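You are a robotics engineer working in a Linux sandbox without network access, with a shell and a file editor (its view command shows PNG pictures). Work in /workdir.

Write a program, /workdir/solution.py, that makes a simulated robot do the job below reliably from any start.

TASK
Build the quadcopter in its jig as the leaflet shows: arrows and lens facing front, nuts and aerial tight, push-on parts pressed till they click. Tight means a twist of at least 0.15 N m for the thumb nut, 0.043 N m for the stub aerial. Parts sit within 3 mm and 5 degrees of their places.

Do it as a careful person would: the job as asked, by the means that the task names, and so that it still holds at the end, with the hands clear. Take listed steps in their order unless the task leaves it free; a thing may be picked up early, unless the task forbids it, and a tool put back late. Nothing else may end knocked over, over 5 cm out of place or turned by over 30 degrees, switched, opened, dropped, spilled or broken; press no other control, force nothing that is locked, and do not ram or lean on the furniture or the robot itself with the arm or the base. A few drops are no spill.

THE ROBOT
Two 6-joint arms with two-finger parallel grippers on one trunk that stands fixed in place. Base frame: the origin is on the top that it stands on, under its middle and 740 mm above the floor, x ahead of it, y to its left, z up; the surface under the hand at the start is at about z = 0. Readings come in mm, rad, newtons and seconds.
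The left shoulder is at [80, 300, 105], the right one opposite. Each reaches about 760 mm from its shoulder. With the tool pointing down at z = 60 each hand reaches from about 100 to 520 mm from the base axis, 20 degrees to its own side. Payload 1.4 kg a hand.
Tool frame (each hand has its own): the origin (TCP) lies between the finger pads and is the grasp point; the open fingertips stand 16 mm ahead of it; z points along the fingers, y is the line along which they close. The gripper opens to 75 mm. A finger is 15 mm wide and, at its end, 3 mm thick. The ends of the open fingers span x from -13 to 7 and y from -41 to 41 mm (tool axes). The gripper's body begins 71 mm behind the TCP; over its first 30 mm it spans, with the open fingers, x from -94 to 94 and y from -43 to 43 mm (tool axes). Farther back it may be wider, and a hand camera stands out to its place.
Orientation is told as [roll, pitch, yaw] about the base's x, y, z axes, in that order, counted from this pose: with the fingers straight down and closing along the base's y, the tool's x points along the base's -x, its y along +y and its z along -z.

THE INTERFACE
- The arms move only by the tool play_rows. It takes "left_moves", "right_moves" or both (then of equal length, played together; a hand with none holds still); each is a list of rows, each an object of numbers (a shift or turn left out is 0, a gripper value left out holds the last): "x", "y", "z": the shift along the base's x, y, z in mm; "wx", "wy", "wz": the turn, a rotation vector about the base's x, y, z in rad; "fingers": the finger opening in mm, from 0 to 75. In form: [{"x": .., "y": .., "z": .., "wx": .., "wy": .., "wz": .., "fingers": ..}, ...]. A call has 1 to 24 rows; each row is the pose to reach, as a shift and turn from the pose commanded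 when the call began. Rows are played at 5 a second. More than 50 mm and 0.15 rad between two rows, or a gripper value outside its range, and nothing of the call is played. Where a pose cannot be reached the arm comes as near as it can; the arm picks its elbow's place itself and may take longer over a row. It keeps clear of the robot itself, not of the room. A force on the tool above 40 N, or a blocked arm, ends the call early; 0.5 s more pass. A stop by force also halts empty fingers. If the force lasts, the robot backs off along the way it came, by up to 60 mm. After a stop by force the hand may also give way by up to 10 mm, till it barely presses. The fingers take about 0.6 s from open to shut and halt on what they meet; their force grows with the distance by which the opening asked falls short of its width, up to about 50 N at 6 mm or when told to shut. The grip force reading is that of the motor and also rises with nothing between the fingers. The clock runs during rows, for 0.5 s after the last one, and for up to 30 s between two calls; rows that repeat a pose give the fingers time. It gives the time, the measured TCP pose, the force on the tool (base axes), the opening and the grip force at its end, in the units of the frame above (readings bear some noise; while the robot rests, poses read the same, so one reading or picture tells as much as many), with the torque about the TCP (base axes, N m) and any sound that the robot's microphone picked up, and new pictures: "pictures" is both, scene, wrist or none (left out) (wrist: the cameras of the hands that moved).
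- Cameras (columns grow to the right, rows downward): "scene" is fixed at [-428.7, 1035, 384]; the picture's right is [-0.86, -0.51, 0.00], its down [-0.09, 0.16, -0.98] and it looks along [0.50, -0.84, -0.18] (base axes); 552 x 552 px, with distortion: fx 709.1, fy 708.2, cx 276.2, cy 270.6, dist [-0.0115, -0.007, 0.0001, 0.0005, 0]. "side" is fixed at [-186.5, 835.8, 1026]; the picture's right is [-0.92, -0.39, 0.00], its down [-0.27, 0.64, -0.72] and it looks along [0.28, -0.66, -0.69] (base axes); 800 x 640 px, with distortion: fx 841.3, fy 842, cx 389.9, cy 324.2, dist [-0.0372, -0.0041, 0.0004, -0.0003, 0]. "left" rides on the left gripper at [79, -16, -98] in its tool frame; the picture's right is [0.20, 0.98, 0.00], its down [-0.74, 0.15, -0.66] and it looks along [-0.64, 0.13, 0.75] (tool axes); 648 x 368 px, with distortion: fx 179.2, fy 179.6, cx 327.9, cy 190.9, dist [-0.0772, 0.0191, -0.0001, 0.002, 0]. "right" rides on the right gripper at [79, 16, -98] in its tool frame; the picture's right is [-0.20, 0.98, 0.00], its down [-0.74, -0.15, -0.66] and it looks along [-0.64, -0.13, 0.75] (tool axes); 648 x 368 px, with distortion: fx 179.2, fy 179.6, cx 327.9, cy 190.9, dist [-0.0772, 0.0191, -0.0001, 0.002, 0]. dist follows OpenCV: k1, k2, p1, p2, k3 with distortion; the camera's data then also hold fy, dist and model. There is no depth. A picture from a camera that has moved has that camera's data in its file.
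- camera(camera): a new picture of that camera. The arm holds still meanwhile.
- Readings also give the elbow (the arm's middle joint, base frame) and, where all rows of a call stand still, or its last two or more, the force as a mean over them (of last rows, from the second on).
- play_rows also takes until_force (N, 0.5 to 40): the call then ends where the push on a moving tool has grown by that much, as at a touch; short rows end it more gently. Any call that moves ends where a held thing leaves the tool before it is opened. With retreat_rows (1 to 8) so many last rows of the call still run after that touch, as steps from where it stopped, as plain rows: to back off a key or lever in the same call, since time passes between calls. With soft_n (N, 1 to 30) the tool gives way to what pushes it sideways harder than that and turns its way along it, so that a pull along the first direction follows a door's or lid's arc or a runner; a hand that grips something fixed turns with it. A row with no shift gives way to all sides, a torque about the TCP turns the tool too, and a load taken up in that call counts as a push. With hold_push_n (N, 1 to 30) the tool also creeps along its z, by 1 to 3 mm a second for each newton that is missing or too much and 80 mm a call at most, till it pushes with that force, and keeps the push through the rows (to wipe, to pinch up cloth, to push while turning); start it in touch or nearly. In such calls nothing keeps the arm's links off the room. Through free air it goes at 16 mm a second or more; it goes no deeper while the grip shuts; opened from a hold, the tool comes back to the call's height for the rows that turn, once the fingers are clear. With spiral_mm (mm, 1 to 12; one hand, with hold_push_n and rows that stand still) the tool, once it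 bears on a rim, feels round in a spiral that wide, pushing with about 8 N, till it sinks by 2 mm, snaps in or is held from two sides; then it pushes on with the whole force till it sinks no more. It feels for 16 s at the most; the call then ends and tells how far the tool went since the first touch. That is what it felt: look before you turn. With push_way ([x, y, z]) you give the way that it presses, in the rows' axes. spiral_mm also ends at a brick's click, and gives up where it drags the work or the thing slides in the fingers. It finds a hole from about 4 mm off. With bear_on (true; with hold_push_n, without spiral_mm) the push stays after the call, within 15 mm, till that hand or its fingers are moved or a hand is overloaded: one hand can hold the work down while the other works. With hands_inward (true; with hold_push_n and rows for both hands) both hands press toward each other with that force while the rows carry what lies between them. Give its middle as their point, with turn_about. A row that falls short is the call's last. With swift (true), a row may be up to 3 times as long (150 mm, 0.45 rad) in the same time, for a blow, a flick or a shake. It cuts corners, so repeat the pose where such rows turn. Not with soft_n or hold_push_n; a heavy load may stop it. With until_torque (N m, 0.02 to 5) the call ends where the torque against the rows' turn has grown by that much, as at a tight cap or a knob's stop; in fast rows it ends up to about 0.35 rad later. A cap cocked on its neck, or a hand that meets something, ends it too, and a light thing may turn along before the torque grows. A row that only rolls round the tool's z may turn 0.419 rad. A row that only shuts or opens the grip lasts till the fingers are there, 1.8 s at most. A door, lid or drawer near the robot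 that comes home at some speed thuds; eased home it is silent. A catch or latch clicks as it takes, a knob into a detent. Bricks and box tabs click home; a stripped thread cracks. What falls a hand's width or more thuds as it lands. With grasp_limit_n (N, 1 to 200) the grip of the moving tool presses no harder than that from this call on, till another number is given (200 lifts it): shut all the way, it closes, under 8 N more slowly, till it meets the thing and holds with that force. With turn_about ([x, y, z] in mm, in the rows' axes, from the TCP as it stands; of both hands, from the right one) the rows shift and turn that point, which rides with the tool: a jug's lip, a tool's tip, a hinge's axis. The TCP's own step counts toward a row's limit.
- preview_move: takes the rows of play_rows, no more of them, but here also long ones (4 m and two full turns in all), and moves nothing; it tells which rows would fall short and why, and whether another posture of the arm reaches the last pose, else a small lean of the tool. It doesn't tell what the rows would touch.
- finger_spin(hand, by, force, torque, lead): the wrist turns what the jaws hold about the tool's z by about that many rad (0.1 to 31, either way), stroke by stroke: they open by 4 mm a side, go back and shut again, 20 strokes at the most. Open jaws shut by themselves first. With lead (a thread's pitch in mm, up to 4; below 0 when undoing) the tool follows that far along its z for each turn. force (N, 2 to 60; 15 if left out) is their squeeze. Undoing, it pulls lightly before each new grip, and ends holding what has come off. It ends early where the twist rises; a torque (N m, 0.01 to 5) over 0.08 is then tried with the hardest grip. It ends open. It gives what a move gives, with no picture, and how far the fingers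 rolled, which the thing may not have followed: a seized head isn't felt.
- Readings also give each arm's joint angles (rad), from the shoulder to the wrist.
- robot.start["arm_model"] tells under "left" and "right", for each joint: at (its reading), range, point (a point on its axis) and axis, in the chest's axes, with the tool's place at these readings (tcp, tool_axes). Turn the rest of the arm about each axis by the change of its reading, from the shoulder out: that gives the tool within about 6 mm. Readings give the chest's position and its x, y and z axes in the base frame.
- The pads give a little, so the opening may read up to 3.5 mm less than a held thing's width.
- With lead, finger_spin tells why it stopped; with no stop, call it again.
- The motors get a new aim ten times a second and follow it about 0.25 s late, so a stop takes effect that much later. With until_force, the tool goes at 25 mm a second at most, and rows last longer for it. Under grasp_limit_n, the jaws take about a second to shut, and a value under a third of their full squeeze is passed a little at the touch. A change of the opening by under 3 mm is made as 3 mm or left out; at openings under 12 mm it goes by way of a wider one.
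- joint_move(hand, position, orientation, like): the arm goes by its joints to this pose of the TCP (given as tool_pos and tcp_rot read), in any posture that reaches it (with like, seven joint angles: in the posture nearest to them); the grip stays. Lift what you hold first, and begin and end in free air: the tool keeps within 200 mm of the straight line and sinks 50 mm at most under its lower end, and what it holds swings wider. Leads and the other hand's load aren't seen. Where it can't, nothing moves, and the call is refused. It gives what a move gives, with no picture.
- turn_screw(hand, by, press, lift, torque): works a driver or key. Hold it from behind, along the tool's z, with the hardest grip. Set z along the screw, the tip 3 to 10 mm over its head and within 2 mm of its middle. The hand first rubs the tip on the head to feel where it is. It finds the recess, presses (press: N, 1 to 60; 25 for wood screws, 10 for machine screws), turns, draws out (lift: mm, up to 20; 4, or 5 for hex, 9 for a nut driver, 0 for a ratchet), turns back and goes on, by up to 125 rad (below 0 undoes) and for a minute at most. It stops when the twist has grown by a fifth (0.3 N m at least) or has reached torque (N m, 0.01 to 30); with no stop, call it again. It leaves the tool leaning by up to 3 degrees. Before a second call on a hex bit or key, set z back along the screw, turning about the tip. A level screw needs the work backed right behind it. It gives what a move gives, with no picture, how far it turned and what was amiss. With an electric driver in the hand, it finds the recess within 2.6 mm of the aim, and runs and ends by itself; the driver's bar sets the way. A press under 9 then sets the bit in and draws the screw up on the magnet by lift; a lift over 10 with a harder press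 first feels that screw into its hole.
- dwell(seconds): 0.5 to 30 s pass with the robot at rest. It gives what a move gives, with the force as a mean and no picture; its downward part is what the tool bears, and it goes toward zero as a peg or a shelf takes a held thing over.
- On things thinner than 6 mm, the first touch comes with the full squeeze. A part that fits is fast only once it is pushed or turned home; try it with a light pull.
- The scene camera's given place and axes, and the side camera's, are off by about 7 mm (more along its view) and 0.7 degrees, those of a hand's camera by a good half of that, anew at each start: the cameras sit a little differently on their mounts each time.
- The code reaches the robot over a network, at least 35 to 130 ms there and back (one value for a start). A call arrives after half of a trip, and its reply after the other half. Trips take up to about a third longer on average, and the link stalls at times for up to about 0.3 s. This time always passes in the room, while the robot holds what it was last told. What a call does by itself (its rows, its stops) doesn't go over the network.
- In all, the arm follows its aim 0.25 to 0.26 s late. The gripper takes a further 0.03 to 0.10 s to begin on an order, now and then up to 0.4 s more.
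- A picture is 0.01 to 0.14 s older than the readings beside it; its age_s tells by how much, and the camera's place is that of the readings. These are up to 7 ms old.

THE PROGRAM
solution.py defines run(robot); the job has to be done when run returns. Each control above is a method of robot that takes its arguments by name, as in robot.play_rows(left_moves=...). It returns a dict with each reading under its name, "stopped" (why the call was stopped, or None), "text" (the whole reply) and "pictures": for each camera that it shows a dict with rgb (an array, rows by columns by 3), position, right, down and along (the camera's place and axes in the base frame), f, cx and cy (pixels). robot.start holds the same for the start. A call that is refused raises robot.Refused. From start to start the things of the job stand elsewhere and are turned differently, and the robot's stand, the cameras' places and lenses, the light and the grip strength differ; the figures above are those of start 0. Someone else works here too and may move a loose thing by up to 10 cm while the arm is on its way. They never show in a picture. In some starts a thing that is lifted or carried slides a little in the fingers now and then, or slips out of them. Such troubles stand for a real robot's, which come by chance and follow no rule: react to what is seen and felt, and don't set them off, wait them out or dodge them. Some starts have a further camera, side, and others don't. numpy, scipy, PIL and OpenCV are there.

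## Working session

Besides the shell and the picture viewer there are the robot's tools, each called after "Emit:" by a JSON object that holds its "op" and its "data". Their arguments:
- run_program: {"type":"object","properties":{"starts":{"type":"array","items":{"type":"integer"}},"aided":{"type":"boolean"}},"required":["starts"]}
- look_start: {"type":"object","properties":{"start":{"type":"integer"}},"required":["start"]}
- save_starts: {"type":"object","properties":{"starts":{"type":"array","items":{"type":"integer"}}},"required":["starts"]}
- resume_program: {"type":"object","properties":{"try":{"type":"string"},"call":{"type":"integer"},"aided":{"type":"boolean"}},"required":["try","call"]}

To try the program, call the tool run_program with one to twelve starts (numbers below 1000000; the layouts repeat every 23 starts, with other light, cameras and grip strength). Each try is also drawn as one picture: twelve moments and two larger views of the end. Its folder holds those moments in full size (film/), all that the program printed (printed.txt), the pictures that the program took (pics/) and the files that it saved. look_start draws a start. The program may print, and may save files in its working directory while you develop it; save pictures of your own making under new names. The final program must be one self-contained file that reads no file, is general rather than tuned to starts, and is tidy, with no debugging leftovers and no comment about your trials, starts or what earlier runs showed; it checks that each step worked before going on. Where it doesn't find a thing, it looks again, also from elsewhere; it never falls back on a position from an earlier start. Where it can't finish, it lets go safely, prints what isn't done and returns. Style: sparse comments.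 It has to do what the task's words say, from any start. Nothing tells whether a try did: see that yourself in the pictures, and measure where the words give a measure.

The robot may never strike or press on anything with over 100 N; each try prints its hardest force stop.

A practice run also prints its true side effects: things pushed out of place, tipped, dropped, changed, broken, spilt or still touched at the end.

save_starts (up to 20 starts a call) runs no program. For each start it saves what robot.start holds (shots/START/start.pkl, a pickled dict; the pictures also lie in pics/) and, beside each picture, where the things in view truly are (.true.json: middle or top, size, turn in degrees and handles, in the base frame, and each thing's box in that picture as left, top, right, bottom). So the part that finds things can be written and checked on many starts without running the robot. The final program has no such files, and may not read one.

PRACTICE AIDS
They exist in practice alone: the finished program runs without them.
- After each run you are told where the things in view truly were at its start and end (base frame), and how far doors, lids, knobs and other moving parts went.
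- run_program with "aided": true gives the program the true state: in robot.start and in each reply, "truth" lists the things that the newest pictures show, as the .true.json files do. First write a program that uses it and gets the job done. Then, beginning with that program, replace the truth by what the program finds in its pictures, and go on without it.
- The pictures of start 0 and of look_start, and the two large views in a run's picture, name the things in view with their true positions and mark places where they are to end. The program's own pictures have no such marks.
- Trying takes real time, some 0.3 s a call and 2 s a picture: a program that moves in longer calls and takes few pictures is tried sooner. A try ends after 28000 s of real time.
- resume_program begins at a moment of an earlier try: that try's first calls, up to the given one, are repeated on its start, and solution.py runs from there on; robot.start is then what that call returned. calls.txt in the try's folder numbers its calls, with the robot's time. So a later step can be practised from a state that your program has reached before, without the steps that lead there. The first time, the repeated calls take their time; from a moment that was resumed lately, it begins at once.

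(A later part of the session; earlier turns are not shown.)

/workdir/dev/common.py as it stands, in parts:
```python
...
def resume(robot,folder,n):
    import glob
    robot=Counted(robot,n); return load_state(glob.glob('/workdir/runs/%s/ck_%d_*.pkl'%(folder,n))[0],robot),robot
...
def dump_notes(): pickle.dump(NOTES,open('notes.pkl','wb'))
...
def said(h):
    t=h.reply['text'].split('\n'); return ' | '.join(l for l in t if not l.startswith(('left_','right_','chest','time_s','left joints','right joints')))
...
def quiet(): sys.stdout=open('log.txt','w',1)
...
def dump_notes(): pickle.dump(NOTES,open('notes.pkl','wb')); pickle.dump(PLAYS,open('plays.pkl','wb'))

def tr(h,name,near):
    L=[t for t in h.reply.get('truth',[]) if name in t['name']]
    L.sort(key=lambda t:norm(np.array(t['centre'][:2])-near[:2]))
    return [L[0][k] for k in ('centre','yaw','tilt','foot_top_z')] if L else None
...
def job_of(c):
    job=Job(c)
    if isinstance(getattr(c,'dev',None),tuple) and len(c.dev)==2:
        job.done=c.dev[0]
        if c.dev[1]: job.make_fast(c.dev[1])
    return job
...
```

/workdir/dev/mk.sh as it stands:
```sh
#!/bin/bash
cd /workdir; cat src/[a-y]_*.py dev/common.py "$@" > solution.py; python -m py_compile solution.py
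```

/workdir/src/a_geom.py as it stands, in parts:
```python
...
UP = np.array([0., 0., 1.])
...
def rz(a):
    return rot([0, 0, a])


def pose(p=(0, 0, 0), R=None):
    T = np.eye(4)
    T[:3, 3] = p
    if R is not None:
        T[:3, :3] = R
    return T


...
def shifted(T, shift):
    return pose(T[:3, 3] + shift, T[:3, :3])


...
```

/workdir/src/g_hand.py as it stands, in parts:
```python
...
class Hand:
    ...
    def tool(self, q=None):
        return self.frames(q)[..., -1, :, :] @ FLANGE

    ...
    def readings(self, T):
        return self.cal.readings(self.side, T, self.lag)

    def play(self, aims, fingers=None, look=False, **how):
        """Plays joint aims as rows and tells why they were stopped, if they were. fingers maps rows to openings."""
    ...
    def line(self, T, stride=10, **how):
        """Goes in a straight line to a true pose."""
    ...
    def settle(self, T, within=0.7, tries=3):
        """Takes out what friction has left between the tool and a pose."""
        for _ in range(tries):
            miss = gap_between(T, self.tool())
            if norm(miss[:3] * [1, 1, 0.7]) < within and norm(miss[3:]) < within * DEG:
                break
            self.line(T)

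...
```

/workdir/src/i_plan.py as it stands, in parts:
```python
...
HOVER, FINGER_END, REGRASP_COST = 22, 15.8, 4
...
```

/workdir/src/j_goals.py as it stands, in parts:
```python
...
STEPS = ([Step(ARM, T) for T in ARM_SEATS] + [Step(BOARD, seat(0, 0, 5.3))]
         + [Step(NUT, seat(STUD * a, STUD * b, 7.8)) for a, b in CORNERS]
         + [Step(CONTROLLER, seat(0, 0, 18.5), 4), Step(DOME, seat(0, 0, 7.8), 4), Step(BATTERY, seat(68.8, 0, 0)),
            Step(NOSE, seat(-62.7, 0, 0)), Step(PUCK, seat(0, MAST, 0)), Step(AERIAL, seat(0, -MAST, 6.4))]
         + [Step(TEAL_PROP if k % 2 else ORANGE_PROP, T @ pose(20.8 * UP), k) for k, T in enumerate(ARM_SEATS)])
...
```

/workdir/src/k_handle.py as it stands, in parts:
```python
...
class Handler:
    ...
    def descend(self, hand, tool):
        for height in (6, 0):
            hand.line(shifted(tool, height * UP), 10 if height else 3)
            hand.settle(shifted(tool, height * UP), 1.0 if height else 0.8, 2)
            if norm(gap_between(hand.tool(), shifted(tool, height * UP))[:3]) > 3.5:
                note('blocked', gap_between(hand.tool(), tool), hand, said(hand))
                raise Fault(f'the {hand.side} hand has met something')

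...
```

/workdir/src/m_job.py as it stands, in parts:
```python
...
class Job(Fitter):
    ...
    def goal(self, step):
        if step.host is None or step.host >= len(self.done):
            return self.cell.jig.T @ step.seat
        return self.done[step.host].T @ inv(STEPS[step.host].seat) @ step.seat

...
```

```bash
cd /workdir && cat src/b_vision.py src/f_find.py
```

```text
# ---------------------------------------------------------------- shape models

class Solid:
    """A convex piece of a model. Its colour is that of an upward face when the table looks like TABLE."""

    def __init__(self, points, colour, trust=1.0):
        self.points = np.array(points, float)
        self.colour, self.trust = np.array(colour, float), trust

    def moved(self, T):
        return Solid(apply(T, self.points), self.colour, self.trust)


def box(x, y, z, colour, trust=1.0):
    return Solid(list(itertools.product(x, y, z)), colour, trust)


def slab(outline, z, colour, trust=1.0):
    return Solid([(x, y, h) for x, y in outline for h in z], colour, trust)


def lathe(profile, colour, at=(0, 0), trust=1.0, sides=None):
    """A convex body of revolution; profile lists (radius, height)."""
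    widest = max(r for r, _ in profile)
    n = sides or (12 if widest < 4.2 else 20 if widest < 9.2 else 32)
    a = np.arange(n) * 2 * PI / n
    grow = 1 if sides else 1 + (PI / n) ** 2 / 3
    return Solid([(at[0] + r * grow * c, at[1] + r * grow * s, z) for r, z in profile
                  for c, s in zip(np.cos(a), np.sin(a))], colour, trust)


def rod(r, z, colour, at=(0, 0), trust=1.0):
    return lathe([(r, z[0]), (r, z[1])], colour, at, trust)


def spot(r, z, colour, at=(0, 0), trust=1.0):
    return rod(r, (z - 0.06, z + 0.06), colour, at, trust)


def skin(solids, spacing):
    """Points over the surfaces of convex solids."""
    points = []
    for s in solids:
        for tri in s.points[ConvexHull(s.points).simplices]:
            n = int(norm(tri - tri[[1, 2, 0]]).max() / spacing * 2) + 1
            points += [np.array([(i, j, n - i - j) for i in range(n + 1) for j in range(n + 1 - i)]) / n @ tri]
    points = np.vstack(points)
    corners = np.vstack([s.points for s in solids if len(s.points) < 12] + [points[:1]])
    return np.vstack([corners, points[np.unique((points / spacing).round(), axis=0, return_index=True)[1]]])


class Model:
    """Solids, with sample points along their edges."""

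    def __init__(self, solids, spacing=2.0):
        self.solids = solids
        self.corners = np.vstack([s.points for s in solids])
        self.planes, samples, base = [], [], 0
        for k, s in enumerate(solids):
            hull = ConvexHull(s.points)
            eq = hull.equations
            self.planes.append(eq[np.unique(eq.round(5), axis=0, return_index=True)[1]])
            for f, (tri, around) in enumerate(zip(hull.simplices, hull.neighbors)):
                for c, g in enumerate(around):
                    i, j = tri[c - 1], tri[c - 2]
                    length = norm(s.points[i] - s.points[j])
                    if g < f or eq[f, :3] @ eq[g, :3] > 0.9999 or length < 0.5 or not s.trust:
                        continue
                    n = max(1, round(length / spacing))
                    samples += [(k, base + i, base + j, (m + 0.5) / n, length / n, *eq[f, :3], *eq[g, :3])
                                for m in range(n)]
            base += len(s.points)
        samples = np.array(samples).reshape(-1, 11)
        self.owner, self.first, self.second = samples[:, :3].astype(int).T
        self.share, self.length = samples[:, 3], samples[:, 4]
        self.face_a, self.face_b = samples[:, 5:8], samples[:, 8:]
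        along = self.corners[self.second] - self.corners[self.first]
        self.points = self.corners[self.first] + along * self.share[:, None]
        self.along = unit(along)
        self.sharp = (self.face_a * self.face_b).sum(1) < 0.6
        self.centres = np.array([(s.points.min(0) + s.points.max(0)) / 2 for s in solids])
        self.radii = np.array([norm(s.points - c).max() for s, c in zip(solids, self.centres)])
        self.colours = np.array([s.colour for s in solids])
        self.trust = np.array([s.trust for s in solids])

    def cast(self, eye, rays, depth):
        """For rays that meet the model nearer than depth (which is updated): the solid and its normal."""
        solid, normal = np.full(len(rays), -1), np.zeros((len(rays), 3))
        to = self.centres - eye
        near = (to ** 2).sum(1)[:, None] - np.maximum(to @ rays.T, 0) ** 2 < self.radii[:, None] ** 2
        for k in np.flatnonzero(near.any(1)):
            idx, eq = np.flatnonzero(near[k]), self.planes[k]
            slope = rays[idx] @ eq[:, :3].T + 1e-12
            t = -(eq[:, :3] @ eye + eq[:, 3]) / slope
            entry = np.where(slope < 0, t, -np.inf)
            face, t_in = entry.argmax(1), entry.max(1)
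            hit = (t_in > 0) & (t_in < np.where(slope > 0, t, np.inf).min(1)) & (t_in < depth[idx])
            idx = idx[hit]
            depth[idx], solid[idx], normal[idx] = t_in[hit], k, eq[face[hit], :3]
        return solid, normal


class Body:
    """A model at a pose. spread is None for a known pose, else the prior's 6 x 6 covariance."""

    def __init__(self, model, T, spread=None, tracked=True):
        self.model, self.T, self.spread, self.tracked = model, T, spread, tracked
        self.support = 0.0


def spread_of(shift, turn, R=np.eye(3)):
    """Covariance from standard deviations (mm, degrees) along the axes R."""
    S = np.zeros((6, 6))
    S[:3, :3] = R @ np.diag(np.ones(3) * np.square(shift)) @ R.T
    S[3:, 3:] = R @ np.diag(np.ones(3) * np.square(np.multiply(turn, DEG))) @ R.T
    return S


# ---------------------------------------------------------------- pictures

TABLE = np.array([135., 143., 160.])
UNSHADE = np.eye(3) - 0.65 * np.outer(unit(TABLE), unit(TABLE))


class View:
    """A picture with its camera's pose T, scaled so that the table has its usual colour."""

    def __init__(self, picture, T=None, gain=None):
        u, _, vt = np.linalg.svd(np.array([picture['right'], picture['down'], picture['along']], float).T)
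        self.told = pose(picture['position'], u @ vt)
        self.T = self.told if T is None else T
        self.spread = None
        self.riders = []
        self.focal = np.array([picture['f'], picture.get('fy', picture['f'])])
        self.centre = np.array([picture['cx'], picture['cy']])
        self.dist = np.array(picture.get('dist', np.zeros(5)), float)
        self.raw = np.asarray(picture['rgb'], np.float32)
        self.image = self.raw if gain is None else self.raw * np.float32(gain)
        self.size = np.array(self.raw.shape[1::-1])

    def pixels(self, local):
        z = np.maximum(local[..., 2], 1e-3)
        x, y = np.clip(local[..., 0] / z, -4, 4), np.clip(local[..., 1] / z, -4, 4)
        k1, k2, p1, p2, k3 = self.dist
        r2 = x * x + y * y
        g = 1 + r2 * (k1 + r2 * (k2 + r2 * k3))
        return np.stack([x * g + 2 * p1 * x * y + p2 * (r2 + 2 * x * x),
                         y * g + 2 * p2 * x * y + p1 * (r2 + 2 * y * y)], -1) * self.focal + self.centre

    def project(self, points):
        return self.pixels((points - self.T[:3, 3]) @ self.T[:3, :3])

    def rays(self, uv):
        K = np.array([[self.focal[0], 0, self.centre[0]], [0, self.focal[1], self.centre[1]], [0, 0, 1]])
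        flat = cv2.undistortPointsIter(np.array(uv, float).reshape(-1, 1, 2), K, self.dist, None, None,
                                       (cv2.TERM_CRITERIA_COUNT, 20, 0)).reshape(-1, 2)
        return unit(np.c_[flat, np.ones(len(flat))]) @ self.T[:3, :3].T

    def on_plane(self, uv, z):
        rays = self.rays(uv)
        return self.T[:3, 3] + rays * ((z - self.T[2, 3]) / np.minimum(rays[:, 2], -0.02))[:, None]

    def inside(self, uv, border=3):
        return ((uv > border) & (uv < self.size - 1 - border)).all(-1)

    def sample(self, uv, image=None):
        image = self.image if image is None else image
        flat = np.asarray(uv, np.float32).reshape(-1, 2)
        grid = np.zeros((len(flat) // 512 + 1, 512, 2), np.float32)
        grid.reshape(-1, 2)[:len(flat)] = flat
        got = cv2.remap(image, grid, None, cv2.INTER_LINEAR, borderMode=cv2.BORDER_REPLICATE)
        return got.reshape(-1, *image.shape[2:])[:len(flat)].reshape(*uv.shape[:-1], *image.shape[2:])

    def with_riders(self, bodies):
        return bodies + [Body(m, self.T @ T, tracked=False) for m, T in self.riders]

    def trace(self, bodies, rays):
        """Per ray: the body and solid that it meets (-1: none), the distance and the expected colour."""
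        depth = np.full(len(rays), 1e5)
        which, solid = np.full(len(rays), -1), np.full(len(rays), -1)
        colour = np.tile(TABLE, (len(rays), 1))
        for b, body in enumerate(bodies):
            R = body.T[:3, :3]
            s, normal = body.model.cast((self.T[:3, 3] - body.T[:3, 3]) @ R, rays @ R, depth)
            hit = s >= 0
            which[hit], solid[hit] = b, s[hit]
            shade = 0.58 + 0.42 * np.maximum(normal[hit] @ R[2], -0.3)
            colour[hit] = body.model.colours[s[hit]] * shade[:, None]
        return which, solid, depth, colour


class Edges:
    """The edge points of the tracked bodies that a view should show."""

    def __init__(self, view, bodies):
        eye, found = view.T[:3, 3], []
        for b, body in enumerate(bodies):
            if not body.tracked:
                continue
            m = body.model
            to_eye = (eye - body.T[:3, 3]) @ body.T[:3, :3] - m.points
            a, c = (to_eye * m.face_a).sum(1) > 0, (to_eye * m.face_b).sum(1) > 0
            idx = np.flatnonzero((a != c) | (a & m.sharp))
            found.append(np.c_[np.full(len(idx), b), idx, m.owner[idx], m.points[idx], apply(body.T, m.points[idx]),
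                               m.along[idx] @ body.T[:3, :3].T, m.length[idx], m.trust[m.owner[idx]]])
        rows = np.vstack(found)
        rows = rows[view.inside(view.project(rows[:, 6:9]), 4)]
        body, index, owner = rows[:, :3].astype(int).T
        world, along = rows[:, 6:9], rows[:, 9:12]
        uv = view.project(world)
        tangent = (view.project(world + 0.1 * along) - uv) * 10
        normal = unit(tangent) @ np.array([[0., 1.], [-1., 0.]])
        distance = norm(world - eye)
        side = unit(np.cross(world - eye, along))
        side *= np.sign(((view.project(world + 0.1 * side) - uv) * normal).sum(1))[:, None]
        side *= 0.7 * distance[:, None] / view.focal[0]
        rays = unit(np.vstack([world - side, world + side]) - eye)
        which, solid, depth, colour = (a.reshape(2, len(uv), *a.shape[1:])
                                       for a in view.trace(view.with_riders(bodies), rays))
        own = (which == body) & (solid == owner)
        covered = ~own & (depth < distance - 2.5)
        change = colour[1] - colour[0]
        keep = own.any(0) & ~covered.any(0) & (norm(change) > 22)
        self.body, self.index, self.local = body[keep], index[keep], rows[keep, 3:6]
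        self.uv, self.normal, self.change = uv[keep], normal[keep], change[keep]
        self.sides, self.behind = colour[:, keep], which[:, keep]
        self.weight = (np.minimum(norm(tangent) * rows[:, 12], 4) / 3 * rows[:, 13])[keep]

    def response(self, view, uv):
        """How much the picture looks like each edge at the given pixels (n, k, 2): 0 to about 1."""
        n = self.normal[:, None]
        t = n @ np.array([[0., -0.6], [0.6, 0.]])
        before = (view.sample(uv - n + t) + view.sample(uv - n - t)) / 2
        after = (view.sample(uv + n + t) + view.sample(uv + n - t)) / 2
        step, change = (after - before) @ UNSHADE, self.change @ UNSHADE
        rise = (step * unit(change)[:, None]).sum(-1)
        match = np.maximum(rise, 0) / (norm(step) + 1)
        return rise, match ** 2 * np.tanh(np.maximum(rise, 0) / (0.3 * norm(change)[:, None] + 2.5))

    def search(self, view, reach):
        """Finds each edge along its normal, within reach pixels."""
        offsets = np.arange(-reach - 0.5, reach + 0.6, 0.5)
        rise, score = self.response(view, self.uv[:, None] + offsets[:, None] * self.normal[:, None])
        peak = (rise[:, 1:-1] >= rise[:, :-2]) & (rise[:, 1:-1] > rise[:, 2:])
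        k = (score[:, 1:-1] * peak * np.exp(-0.7 * (offsets[1:-1] / reach) ** 2)).argmax(1)
        n = np.arange(len(k))
        lo, mid, hi = rise[n, k], rise[n, k + 1], rise[n, k + 2]
        self.offset = offsets[k + 1] + 0.25 * np.clip((hi - lo) / np.maximum(2 * mid - lo - hi, 1e-3), -1, 1)
        self.score = score[n, k + 1] * peak[n, k]
        self.seen = self.uv + self.offset[:, None] * self.normal

    def best_shift(self, view, reach, mask=None):
        """The shift of the whole outline in the picture that suits it best."""
        mask = np.ones(len(self.uv), bool) if mask is None else mask
        steps = np.arange(-reach, reach + 0.1, 1.0 if reach < 9 else 1.5)
        shifts = np.array(list(itertools.product(steps, steps)))
        some = self.subset(np.flatnonzero(mask)[::max(1, mask.sum() // 350)])
        total = some.weight @ some.response(view, some.uv[:, None] + shifts)[1] / max(some.weight.sum(), 1e-6)
        k = (total * np.exp(-0.15 * (norm(shifts) / reach) ** 2)).argmax()
        return shifts[k], total[k]

    def subset(self, idx):
        part = object.__new__(Edges)
        part.uv, part.normal, part.change, part.weight = (self.uv[idx], self.normal[idx], self.change[idx],
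                                                          self.weight[idx])
        return part

    def residuals(self, view, bodies):
        """Edge distances in pixels, with the world points and the distances' slopes by them."""
        Ts = np.array([b.T for b in bodies])[self.body]
        world = np.einsum('nij,nj->ni', Ts[:, :3, :3], self.local) + Ts[:, :3, 3]
        uv = view.project(world[:, None] + np.vstack([np.zeros(3), 0.05 * np.eye(3)]))
        slope = ((uv[:, 1:] - uv[:, :1]) * self.normal[:, None]).sum(-1) / 0.05
        return ((self.seen - uv[:, 0]) * self.normal).sum(1), world, slope


EDGE_NOISE = 1.0


def fit(views, bodies, reaches=(5, 3, 2), coarse=0):
    """Moves the views and bodies that have a spread until the models' edges lie on the pictures' edges.

    Leaves in each body the share of its outline that was found (support) and its length in pixels (extent),
    and in each free item its covariance (doubt).
    """
    free = [item for item in views + bodies if item.spread is not None]
    slot = {id(item): slice(6 * k, 6 * k + 6) for k, item in enumerate(free)}
    priors = [(item.T, np.linalg.inv(item.spread)) for item in free]
    H = np.eye(6 * len(free))
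    for stage, reach in enumerate(((0,) if coarse else ()) + tuple(reaches)):
        edges = [Edges(view, bodies) for view in views]
        for view, e in zip(views, edges):
            if not reach:
                e.seen, e.score = e.uv.copy(), np.ones(len(e.uv))
                for b in np.unique(e.body):
                    if view.spread is not None or bodies[b].spread is not None:
                        e.seen[e.body == b] += e.best_shift(view, coarse, e.body == b)[0]
            elif len(e.uv):
                e.search(view, reach)
            else:
                e.seen, e.score = e.uv, np.zeros(0)
        for it in range(4 if free else 0):
            H, g = np.zeros((6 * len(free),) * 2), np.zeros(6 * len(free))
            for item, (T0, info) in zip(free, priors):
                s = slot[id(item)]
                H[s, s] += info
                g[s] += info @ gap_between(T0, item.T)
            for view, e in zip(views, edges):
                r, world, slope = e.residuals(view, bodies)
                J = np.zeros((len(r), len(g)))
                if view.spread is not None:
                    J[:, slot[id(view)]] = -np.c_[slope, np.cross(world - view.T[:3, 3], slope)]
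                for b, body in enumerate(bodies):
                    if body.spread is not None:
                        m = e.body == b
                        J[m, slot[id(body)]] = np.c_[slope[m], np.cross(world[m] - body.T[:3, 3], slope[m])]
                soft = max(reach * (0.6, 0.4, 0.3, 0.25)[it], 0.5) if reach else 30
                w = e.weight * e.score / (1 + (r / soft) ** 2) ** 2 / EDGE_NOISE ** 2
                if not reach:
                    w *= 0.1
                H += J.T @ (J * w[:, None])
                g += J.T @ (w * r)
            step = np.linalg.solve(H, g)
            for item in free:
                item.T = nudged(item.T, step[slot[id(item)]])
    doubt = np.linalg.inv(H)
    for item in free:
        item.doubt = doubt[slot[id(item)], slot[id(item)]]
    found, extent = np.zeros(len(bodies)), np.zeros(len(bodies))
    for view, e in zip(views, edges):
        e.miss = e.residuals(view, bodies)[0]
        np.add.at(found, e.body, e.weight * np.minimum(e.score * 1.5, 1) * np.exp(-0.5 * (e.miss / 0.8) ** 2))
        np.add.at(extent, e.body, e.weight)
    for body, f, n in zip(bodies, found, extent):
        body.support, body.extent = f / max(n, 1e-6), 3 * n
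    return edges



# ---------------------------------------------------------------- finding things in a picture

def tones(rgb):
    """Brightness and two colour ratios, on a logarithmic scale."""
    log = np.log(np.maximum(rgb, 0) + 12)
    return np.stack([log.mean(-1), log[..., 0] - log[..., 1], log[..., 2] - log[..., 1]], -1)


def likeness(seen, wanted, slack=0.33):
    """How well (0 to 1) tones match, allowing for shade and sheen."""
    d, depth = seen - wanted, norm(wanted[..., 1:])
    way = unit(wanted[..., 1:] + 1e-6)
    along, across = (d[..., 1:] * way).sum(-1), d[..., 1] * way[..., 1] - d[..., 2] * way[..., 0]
    return np.exp(-0.5 * ((d[..., 0] / slack) ** 2 + (along / (0.05 + 0.3 * depth)) ** 2
                          + (across / (0.05 + 0.13 * depth)) ** 2))


def grid(lo, hi, step):
    return np.stack(np.meshgrid(np.arange(lo[0], hi[0], step), np.arange(lo[1], hi[1], step)), -1)


def even_out(view, on_table, table_colour):
    """Scales the picture so that the table has its usual colour everywhere; on_table marks every fourth pixel."""
    small = cv2.resize(view.raw, on_table.shape[::-1], interpolation=cv2.INTER_AREA)
    d = tones(small) - tones(table_colour)
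    plain = on_table & (norm(d[..., 1:]) < 0.06) & (abs(d[..., 0]) < 0.6)
    usual = np.median(d[plain, 0]) if plain.sum() > 100 else 0
    shade = cv2.medianBlur(np.uint8(128 + 200 * np.where(plain, d[..., 0], usual)), 25)
    light = np.exp(cv2.resize(cv2.blur(np.float32(shade), (9, 9)), tuple(view.size)) / 200 - 0.64)
    view.image = np.float32(view.raw * (TABLE / table_colour) / light[..., None])
    view.tones = np.float32(tones(cv2.GaussianBlur(view.image, (0, 0), 0.7)))
    d = view.tones - tones(TABLE)
    view.bare = np.float32(np.exp(-0.5 * ((d[..., 0] / np.where(d[..., 0] > 0, 0.14, 0.2)) ** 2
                                          + (norm(d[..., 1:]) / 0.04) ** 2)))


def blots(view, colour, mask=True):
    """Patches of a colour within the mask: middle and area in pixels."""
    colour = np.array(colour, float)
    like = np.max([likeness(view.tones, np.float32(tones(c))) for c in (colour, 0.68 * colour, 0.6 * colour + 0.3 * colour.mean())], 0)
    found = np.uint8((like * (1 - view.bare) > 0.45) & mask)
    found = cv2.morphologyEx(found, cv2.MORPH_CLOSE, np.ones((3, 3)))
    _, _, stats, middles = cv2.connectedComponentsWithStats(found)
    return [(m, a) for m, a in zip(middles[1:], stats[1:, cv2.CC_STAT_AREA]) if a >= 12]


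class Look:
    """What a body would look like in a view, on a thinned-out set of pixels."""

    def __init__(self, view, body, pixels=500, others=()):
        uv = view.project(apply(body.T, body.model.corners))
        lo, hi = np.clip(uv.min(0) - 3, -60, view.size), np.clip(uv.max(0) + 4, 1, view.size + 60)
        step = max(1.0, np.sqrt(np.prod(np.maximum(hi - lo, 1)) / pixels))
        uv = grid(lo, np.maximum(hi, lo + 1), step)
        which, solid, depth, colour = view.trace([body, *others], view.rays(uv))
        own = (which == 0).reshape(uv.shape[:2])
        self.whole = (view.trace([body], view.rays(uv))[0] == 0).sum() if others else own.sum()
        self.uv, self.wanted, self.solid = uv[own], tones(colour[which == 0]), solid[which == 0]
        self.area = (step * depth[which == 0].mean() / view.focal[0]) ** 2 if own.any() else 0.0

    def scores(self, view, shifts):
        """Per shift and pixel: 1 where the picture shows the body, below 0 where it shows bare table."""
        uv = self.uv + shifts[:, None]
        like, bare = likeness(view.sample(uv, view.tones), self.wanted), view.sample(uv, view.bare)
        return (like * (1 - bare) - (1 - like) * (0.1 + 0.6 * bare)) * view.inside(uv, 0)


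def resting(kind, rest, at, turn):
    return pose([at[0], at[1], 0], rz(turn)) @ kind.rests[rest]


def guesses(view, kind, rest, middle, reach):
    """Poses in which a part would account for a patch of colour, the likeliest first."""
    T = kind.rests[rest]
    key = apply(T, kind.key_middle)
    at = view.on_plane(middle, key[2])[0]
    span = 2 * PI / (kind.fold or 1) if rest == 0 else 2 * PI
    turns = [0] if not kind.fold and abs(T[2, 2]) > 0.9 else np.arange(0, span - 0.01, 5 * DEG if kind.radius > 40 else 15 * DEG)
    shifts = grid((-reach, -reach), (reach + 0.1, reach + 0.1), reach / 3).reshape(-1, 2)
    found = []
    for turn in turns:
        body = Body(kind.model, resting(kind, rest, at - rz(turn) @ key, turn))
        look = Look(view, body)
        if len(look.uv) > 5:
            total = look.scores(view, shifts).sum(1) * look.area
            found.append((total.max(), turn, shifted(body.T, view.on_plane(middle + shifts[total.argmax()], key[2])[0] - at)))
    kept = []
    for total, turn, T in sorted(found, key=lambda f: -f[0]):
        if total > 0.8 * max(f[0] for f in found) and all(abs(wrap(turn - t, span)) > 0.7 for t, _ in kept):
            kept.append((turn, T))
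    return [T for _, T in kept[:4]]


class Part(Body):
    """state is loose, held or fitted; rest tells in which of its kind's ways a loose part lies."""

    def __init__(self, kind, T, rest=0):
        super().__init__(kind.model, T)
        self.kind, self.rest, self.state = kind, rest, 'loose'

    def middle(self):
        return apply(self.T, self.kind.middle)

    def looks_right(self):
        return self.shown > 0.5 and self.match > 0.1 and self.support > 0.45 and self.support + self.match > 0.85

    def seems_there(self):
        """A milder test, for a part that is expected and lies in the gripper's shadow."""
        return self.match > -0.15 and self.support + max(self.match, 0) > 0.42


def backdrop(bodies, around, within=170):
    return [Body(b.model, b.T, tracked=False) for b in bodies if norm(b.T[:3, 3] - around) < within]


def refit(view, part, others, shift=4, coarse=0, turn=8):
    """A loose part as this view has it, judged."""
    seen = Part(part.kind, part.T, part.rest)
    seen.spread = spread_of((shift, shift, 0.02), (0.02, 0.02, turn))
    others = backdrop(others, part.T[:3, 3])
    fit([view], [seen, *others], (4, 2.5, 1.5), coarse)
    judge(view, seen, others)
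    return seen


def explain(view, middle, area, kinds, others, any_rest=False):
    """The part that best accounts for a patch of colour, or None."""
    found = []
    for kind in kinds:
        scale = view.focal[0] / norm(view.on_plane(middle, 10)[0] - view.T[:3, 3])
        if 0.2 < area / scale ** 2 / kind.key_area < 4.5:
            for rest in range(len(kind.rests)) if any_rest else kind.usual:
                found += [refit(view, Part(kind, T, rest), others)
                          for T in guesses(view, kind, rest, middle, max(3, 0.3 * scale * kind.radius))]
    return max(found, key=lambda part: part.merit, default=None)


def judge(view, body, others=()):
    """Leaves in the body the share of its area that looks right (match) and that area in square mm (merit)."""
    look = Look(view, body, 2500, view.with_riders(list(others)))
    scores = look.scores(view, np.zeros((1, 2)))[0]
    body.match = scores.mean() if len(scores) > 5 else 0.0
    body.shown = len(scores) and view.inside(look.uv, 0).mean() * len(scores) / look.whole
    body.merit = scores.sum() * look.area * (0.3 + body.support)


def find_jig(view):
    """The jig in a view whose pose is only roughly known, or None."""
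    best = None
    for middle, area in blots(view, YELLOW):
        at = view.on_plane(middle, DECK)[0]
        if not 40 < area * (norm(at - view.T[:3, 3]) / view.focal[0]) ** 2 < 1500 or norm((at[:2] - [300, 0]) / [170, 220]) > 1:
            continue
        for T in guesses(view, JIG, 0, middle, 9):
            rough = Body(JIG.model, T)
            judge(view, rough)
            for farther in (0, -0.07, 0.07) if rough.match > 0.1 else ():
                body = Body(JIG.model, shifted(T, farther * (at - view.T[:3, 3])), spread_of(15, 4))
                fit([view], [body], (10, 7, 5, 4, 3, 2))
                if body.extent > 500 and body.support > (best.support if best else 0.45):
                    best = body
    return best
```

View /workdir/pics/a.png

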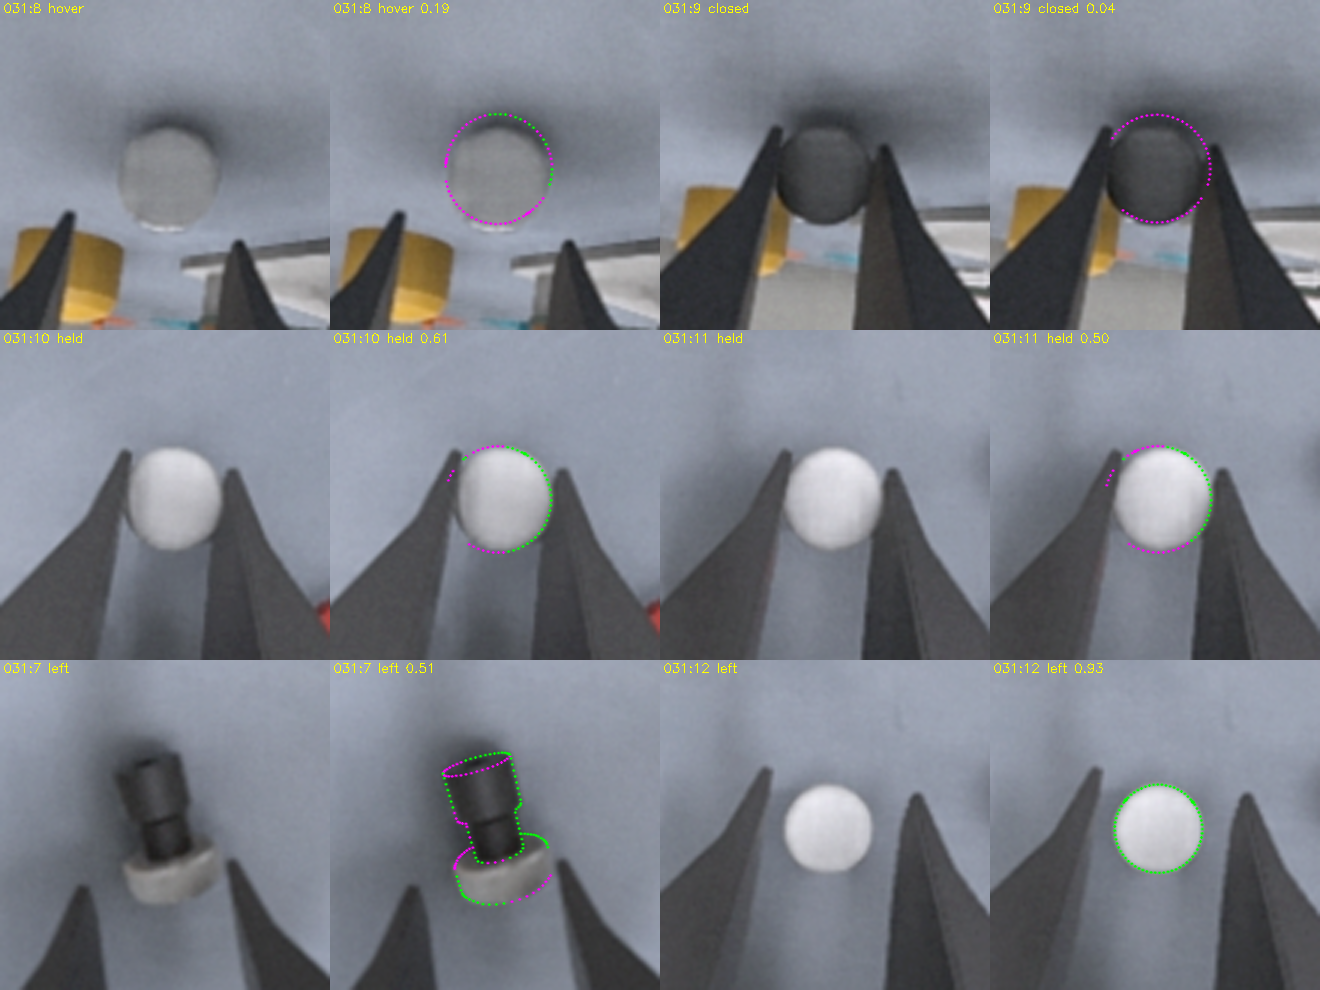

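```bash
cd /workdir && cat > dev/e15.py <<'E'
def run(robot):
    quiet(); c,robot=resume(robot,'031_start0',571); job=job_of(c)
    h=c.hands[1]; T=shifted(h.tool(),-HOVER*UP); g=job.goal(STEPS[14])[:3,3]
    try:
        job.descend(h,T); print(h.q)
        print([t for t in h.reply['truth'] if 'aerial' in t['name']])
        way=1 if h.q[5]<0 else 1
        def at(a): return h.readings(pose(T[:3,3],rz(-a))@pose(-T[:3,3])@T)
        for lim,ut in ((200,0.04),(200,0.07),(200,0.1),(200,0.14),(12,None),(20,None),(30,None),(200,None),(200,None)):
            h.play(np.array([h.aim]*2),{0:26})
            h.line(pose(T[:3,3],rz(0.6))@pose(-T[:3,3])@T); h.settle(pose(T[:3,3],rz(0.6))@pose(-T[:3,3])@T)
            h.play(np.array([h.aim]*7),{0:0},grasp_limit_n=lim)
            q0=h.q; print('lim',lim,ut,'gap',h.gap,'ff',h.reply['right_finger_force'],h.reply['right_torque'],tr(h,'aerial',g))
            for part in range(2 if ut is None else 1):
                a=-0.6+0.3*part+np.arange(1,7)*0.05
                how={'until_torque':ut} if ut else {}
                h.play(np.array([at(x) for x in a]),**how)
                print('  dq %.3f lead %.3f'%(h.q[5]-q0[5],h.aim[5]-h.q[5]),h.reply['right_torque'],said(h),tr(h,'aerial',g))
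    except Exception: traceback.print_exc(file=sys.stdout)
    dump_notes()
E
dev/mk.sh dev/e15.py
```

```text
(no output)
```

Emit:
{"op": "resume_program", "data": {"try": "031_start0", "call": 571, "aided": true}}

```text
start 0: the program ran to its end; ended at 1006 s after 6 calls; force stops 0; side effects: none; picture: runs/032_start0/film.png
truly, at the start (base frame, mm): motor arm middle [304.0, 113.0, 14.0], turned -177.0 degrees; motor arm middle [166.0, 13.0, 14.0], turned -161.0 degrees; motor arm middle [453.0, 48.0, 14.0], turned 169.0 degrees; motor arm middle [396.0, 188.0, 14.0], turned 98.0 degrees; power board middle [108.0, -134.0, 10.0], turned -150.0 degrees; small battery middle [489.0, 198.0, 13.0], turned 88.0 degrees; thumb nut middle [342.0, 157.0, 10.0], turned -91.0 degrees; thumb nut middle [250.0, 210.0, 10.0], turned -90.0 degrees; thumb nut middle [295.0, 269.0, 10.0], turned -129.0 degrees; thumb nut middle [238.0, 267.0, 10.0], turned -121.0 degrees; flight controller middle [548.0, -389.0, 5.0], turned 136.0 degrees; dome cover middle [246.0, -215.0, 20.0], turned -71.0 degrees; nose camera middle [160.0, 114.0, 12.0], turned 71.0 degrees; stub aerial middle [364.0, 319.0, 7.0], turned -75.0 degrees; positioning puck middle [421.0, -238.0, 12.0], turned -117.0 degrees; teal propeller middle [472.0, -350.0, 9.0], turned -137.0 degrees
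truly, at the end (base frame, mm): motor arm middle [331.0, -131.0, 44.0], turned -138.0 degrees; motor arm middle [438.0, -131.0, 44.0], turned -42.0 degrees; motor arm middle [333.0, -27.0, 44.0], turned 134.0 degrees; motor arm middle [435.0, -26.0, 44.0], turned 49.0 degrees; power board middle [384.0, -80.0, 45.0], turned -90.0 degrees; small battery middle [489.0, 198.0, 13.0], turned 88.0 degrees; thumb nut middle [342.0, 157.0, 10.0], turned -91.0 degrees; thumb nut middle [250.0, 210.0, 10.0], turned -90.0 degrees; thumb nut middle [351.0, -46.0, 47.0], turned 114.0 degrees; thumb nut middle [238.0, 267.0, 10.0], turned -121.0 degrees; flight controller middle [548.0, -389.0, 5.0], turned 136.0 degrees; dome cover middle [246.0, -215.0, 20.0], turned -71.0 degrees; nose camera middle [160.0, 114.0, 12.0], turned 71.0 degrees; stub aerial middle [385.0, -140.0, 57.0], turned -114.0 degrees; positioning puck middle [421.0, -238.0, 12.0], turned -117.0 degrees; teal propeller middle [472.0, -350.0, 9.0], turned -137.0 degrees
```

```bash
cd /workdir; cut -c1-330 runs/032_start0/log.txt | head -50
```

```text
[ 0.55  0.29  1.7   1.17  1.53 -1.96]
[{'name': 'stub aerial', 'centre': [385.0, -140.0, 57.0], 'size': [15.0, 15.0, 42.0], 'yaw': -114.0, 'tilt': 0, 'foot_top_z': [36.0, 78.0]}]
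Traceback (most recent call last):
  File "solution.py", line 2198, in run
    h.line(pose(T[:3,3],rz(0.6))@pose(-T[:3,3])@T); h.settle(pose(T[:3,3],rz(0.6))@pose(-T[:3,3])@T)
    ~~~~~~^^^^^^^^^^^^^^^^^^^^^^^^^^^^^^^^^^^^^^^^
  File "solution.py", line 1094, in line
    raise Fault(f'the {self.side} arm cannot reach there')
sol.Fault: the right arm cannot reach there
```

```bash
cd /workdir && sed -i 's/rz(0.6)/rz(-0.3)/g; s/a=-0.6+0.3\*part/a=0.3+0.3*part/' dev/e15.py && dev/mk.sh dev/e15.py
```

```text
(no output)
```

Emit:
{"op": "resume_program", "data": {"try": "031_start0", "call": 571, "aided": true}}

```text
start 0: the program ran to its end; ended at 1087 s after 62 calls; force stops 0; side effects: quad aerial is still touched; picture: runs/033_start0/film.png
truly, at the start (base frame, mm): motor arm middle [304.0, 113.0, 14.0], turned -177.0 degrees; motor arm middle [166.0, 13.0, 14.0], turned -161.0 degrees; motor arm middle [453.0, 48.0, 14.0], turned 169.0 degrees; motor arm middle [396.0, 188.0, 14.0], turned 98.0 degrees; power board middle [108.0, -134.0, 10.0], turned -150.0 degrees; small battery middle [489.0, 198.0, 13.0], turned 88.0 degrees; thumb nut middle [342.0, 157.0, 10.0], turned -91.0 degrees; thumb nut middle [250.0, 210.0, 10.0], turned -90.0 degrees; thumb nut middle [295.0, 269.0, 10.0], turned -129.0 degrees; thumb nut middle [238.0, 267.0, 10.0], turned -121.0 degrees; flight controller middle [548.0, -389.0, 5.0], turned 136.0 degrees; dome cover middle [246.0, -215.0, 20.0], turned -71.0 degrees; nose camera middle [160.0, 114.0, 12.0], turned 71.0 degrees; stub aerial middle [364.0, 319.0, 7.0], turned -75.0 degrees; positioning puck middle [421.0, -238.0, 12.0], turned -117.0 degrees; teal propeller middle [472.0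, -350.0, 9.0], turned -137.0 degrees
truly, at the end (base frame, mm): motor arm middle [331.0, -131.0, 44.0], turned -138.0 degrees; motor arm middle [438.0, -131.0, 44.0], turned -42.0 degrees; motor arm middle [334.0, -27.0, 44.0], turned 133.0 degrees; motor arm middle [436.0, -27.0, 44.0], turned 48.0 degrees; power board middle [384.0, -80.0, 45.0], turned -91.0 degrees; small battery middle [489.0, 198.0, 13.0], turned 88.0 degrees; thumb nut middle [342.0, 157.0, 10.0], turned -91.0 degrees; thumb nut middle [250.0, 210.0, 10.0], turned -90.0 degrees; thumb nut middle [351.0, -46.0, 47.0], turned 113.0 degrees; thumb nut middle [238.0, 267.0, 10.0], turned -121.0 degrees; flight controller middle [548.0, -389.0, 5.0], turned 136.0 degrees; dome cover middle [246.0, -215.0, 20.0], turned -71.0 degrees; nose camera middle [160.0, 114.0, 12.0], turned 71.0 degrees; stub aerial middle [384.0, -140.0, 57.0], turned -116.0 degrees; positioning puck middle [421.0, -238.0, 12.0], turned -117.0 degrees; teal propeller middle [472.0, -350.0, 9.0], turned -137.0 degrees
```

```bash
cd /workdir; cut -c1-330 runs/033_start0/log.txt | head -50
```

```text
[ 0.56  0.29  1.7   1.17  1.53 -1.96]
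[{'name': 'stub aerial', 'centre': [385.0, -140.0, 57.0], 'size': [15.0, 15.0, 42.0], 'yaw': -114.0, 'tilt': 0, 'foot_top_z': [36.0, 78.0]}]
lim 200 0.04 gap 12.5 ff 49.8 [-0.02, -0.05, 0.0] [[384.0, -140.0, 57.0], -114.0, 0, [36.0, 78.0]]
  dq 0.030 lead 0.000 [0.03, -0.01, -0.03] stopped in row 3 (right hand): the torque grew by the amount asked; the commanded pose is now the measured one [[385.0, -140.0, 57.0], -115.0, 0, [36.0, 78.0]]
lim 200 0.07 gap 12.5 ff 50.1 [0.09, -0.05, 0.02] [[385.0, -140.0, 57.0], -115.0, 0, [36.0, 78.0]]
  dq 0.013 lead 0.000 [0.05, 0.07, -0.06] stopped in row 2 (right hand): the torque grew by the amount asked; the commanded pose is now the measured one [[385.0, -140.0, 57.0], -115.0, 0, [36.0, 78.0]]
lim 200 0.1 gap 12.7 ff 49.9 [0.06, -0.04, 0.01] [[385.0, -140.0, 57.0], -115.0, 0, [36.0, 78.0]]
  dq 0.028 lead 0.000 [0.03, 0.01, -0.03] stopped in row 3 (right hand): the torque grew by the amount asked; the commanded pose is now the measured one [[385.0, -140.0, 57.0], -115.0, 0, [36.0, 78.0]]
lim 200 0.14 gap 12.5 ff 50.5 [0.03, -0.05, -0.01] [[385.0, -140.0, 57.0], -115.0, 0, [36.0, 78.0]]
  dq 0.022 lead 0.000 [0.04, 0.04, -0.04] stopped in row 3 (right hand): the torque grew by the amount asked; the commanded pose is now the measured one [[385.0, -139.0, 57.0], -115.0, 0, [36.0, 78.0]]
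lim 12 None gap 13.3 ff 11.1 [0.03, -0.03, -0.02] [[385.0, -140.0, 57.0], -115.0, 0, [36.0, 78.0]]
  dq 0.285 lead 0.011 [-0.01, 0.03, 0.11]  [[384.0, -140.0, 57.0], -116.0, 0, [36.0, 78.0]]
  dq 0.564 lead 0.020 [0.02, 0.05, 0.11]  [[384.0, -140.0, 57.0], -116.0, 0, [36.0, 78.0]]
lim 20 None gap 13.0 ff 19.7 [-0.01, -0.01, 0.06] [[384.0, -140.0, 57.0], -116.0, 0, [36.0, 78.0]]
  dq 0.274 lead 0.023 [0.08, -0.06, 0.16]  [[384.0, -140.0, 57.0], -116.0, 0, [36.0, 78.0]]
  dq 0.567 lead 0.018 [0.0, 0.0, 0.09]  [[384.0, -140.0, 57.0], -116.0, 0, [36.0, 78.0]]
lim 30 None gap 12.7 ff 29.8 [0.03, -0.02, 0.05] [[384.0, -140.0, 57.0], -116.0, 0, [36.0, 78.0]]
  dq 0.268 lead 0.029 [0.01, -0.13, 0.26]  [[384.0, -140.0, 57.0], -116.0, 0, [36.0, 78.0]]
  dq 0.551 lead 0.033 [-0.02, 0.06, 0.19]  [[384.0, -140.0, 57.0], -116.0, 0, [36.0, 78.0]]
lim 200 None gap 12.5 ff 50.0 [0.06, -0.06, 0.05] [[384.0, -140.0, 57.0], -116.0, 0, [36.0, 78.0]]
  dq 0.280 lead 0.022 [-0.07, -0.08, 0.16]  [[384.0, -140.0, 57.0], -116.0, 0, [36.0, 78.0]]
  dq 0.559 lead 0.030 [0.03, -0.2, 0.16]  [[384.0, -140.0, 57.0], -116.0, 0, [36.0, 78.0]]
lim 200 None gap 12.5 ff 50.0 [0.07, -0.03, 0.02] [[385.0, -140.0, 57.0], -116.0, 0, [36.0, 78.0]]
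  dq 0.272 lead 0.026 [0.07, -0.02, 0.14]  [[384.0, -140.0, 57.0], -116.0, 0, [36.0, 78.0]]
  dq 0.559 lead 0.027 [-0.1, 0.0, 0.24]  [[384.0, -140.0, 57.0], -116.0, 0, [36.0, 78.0]]
```

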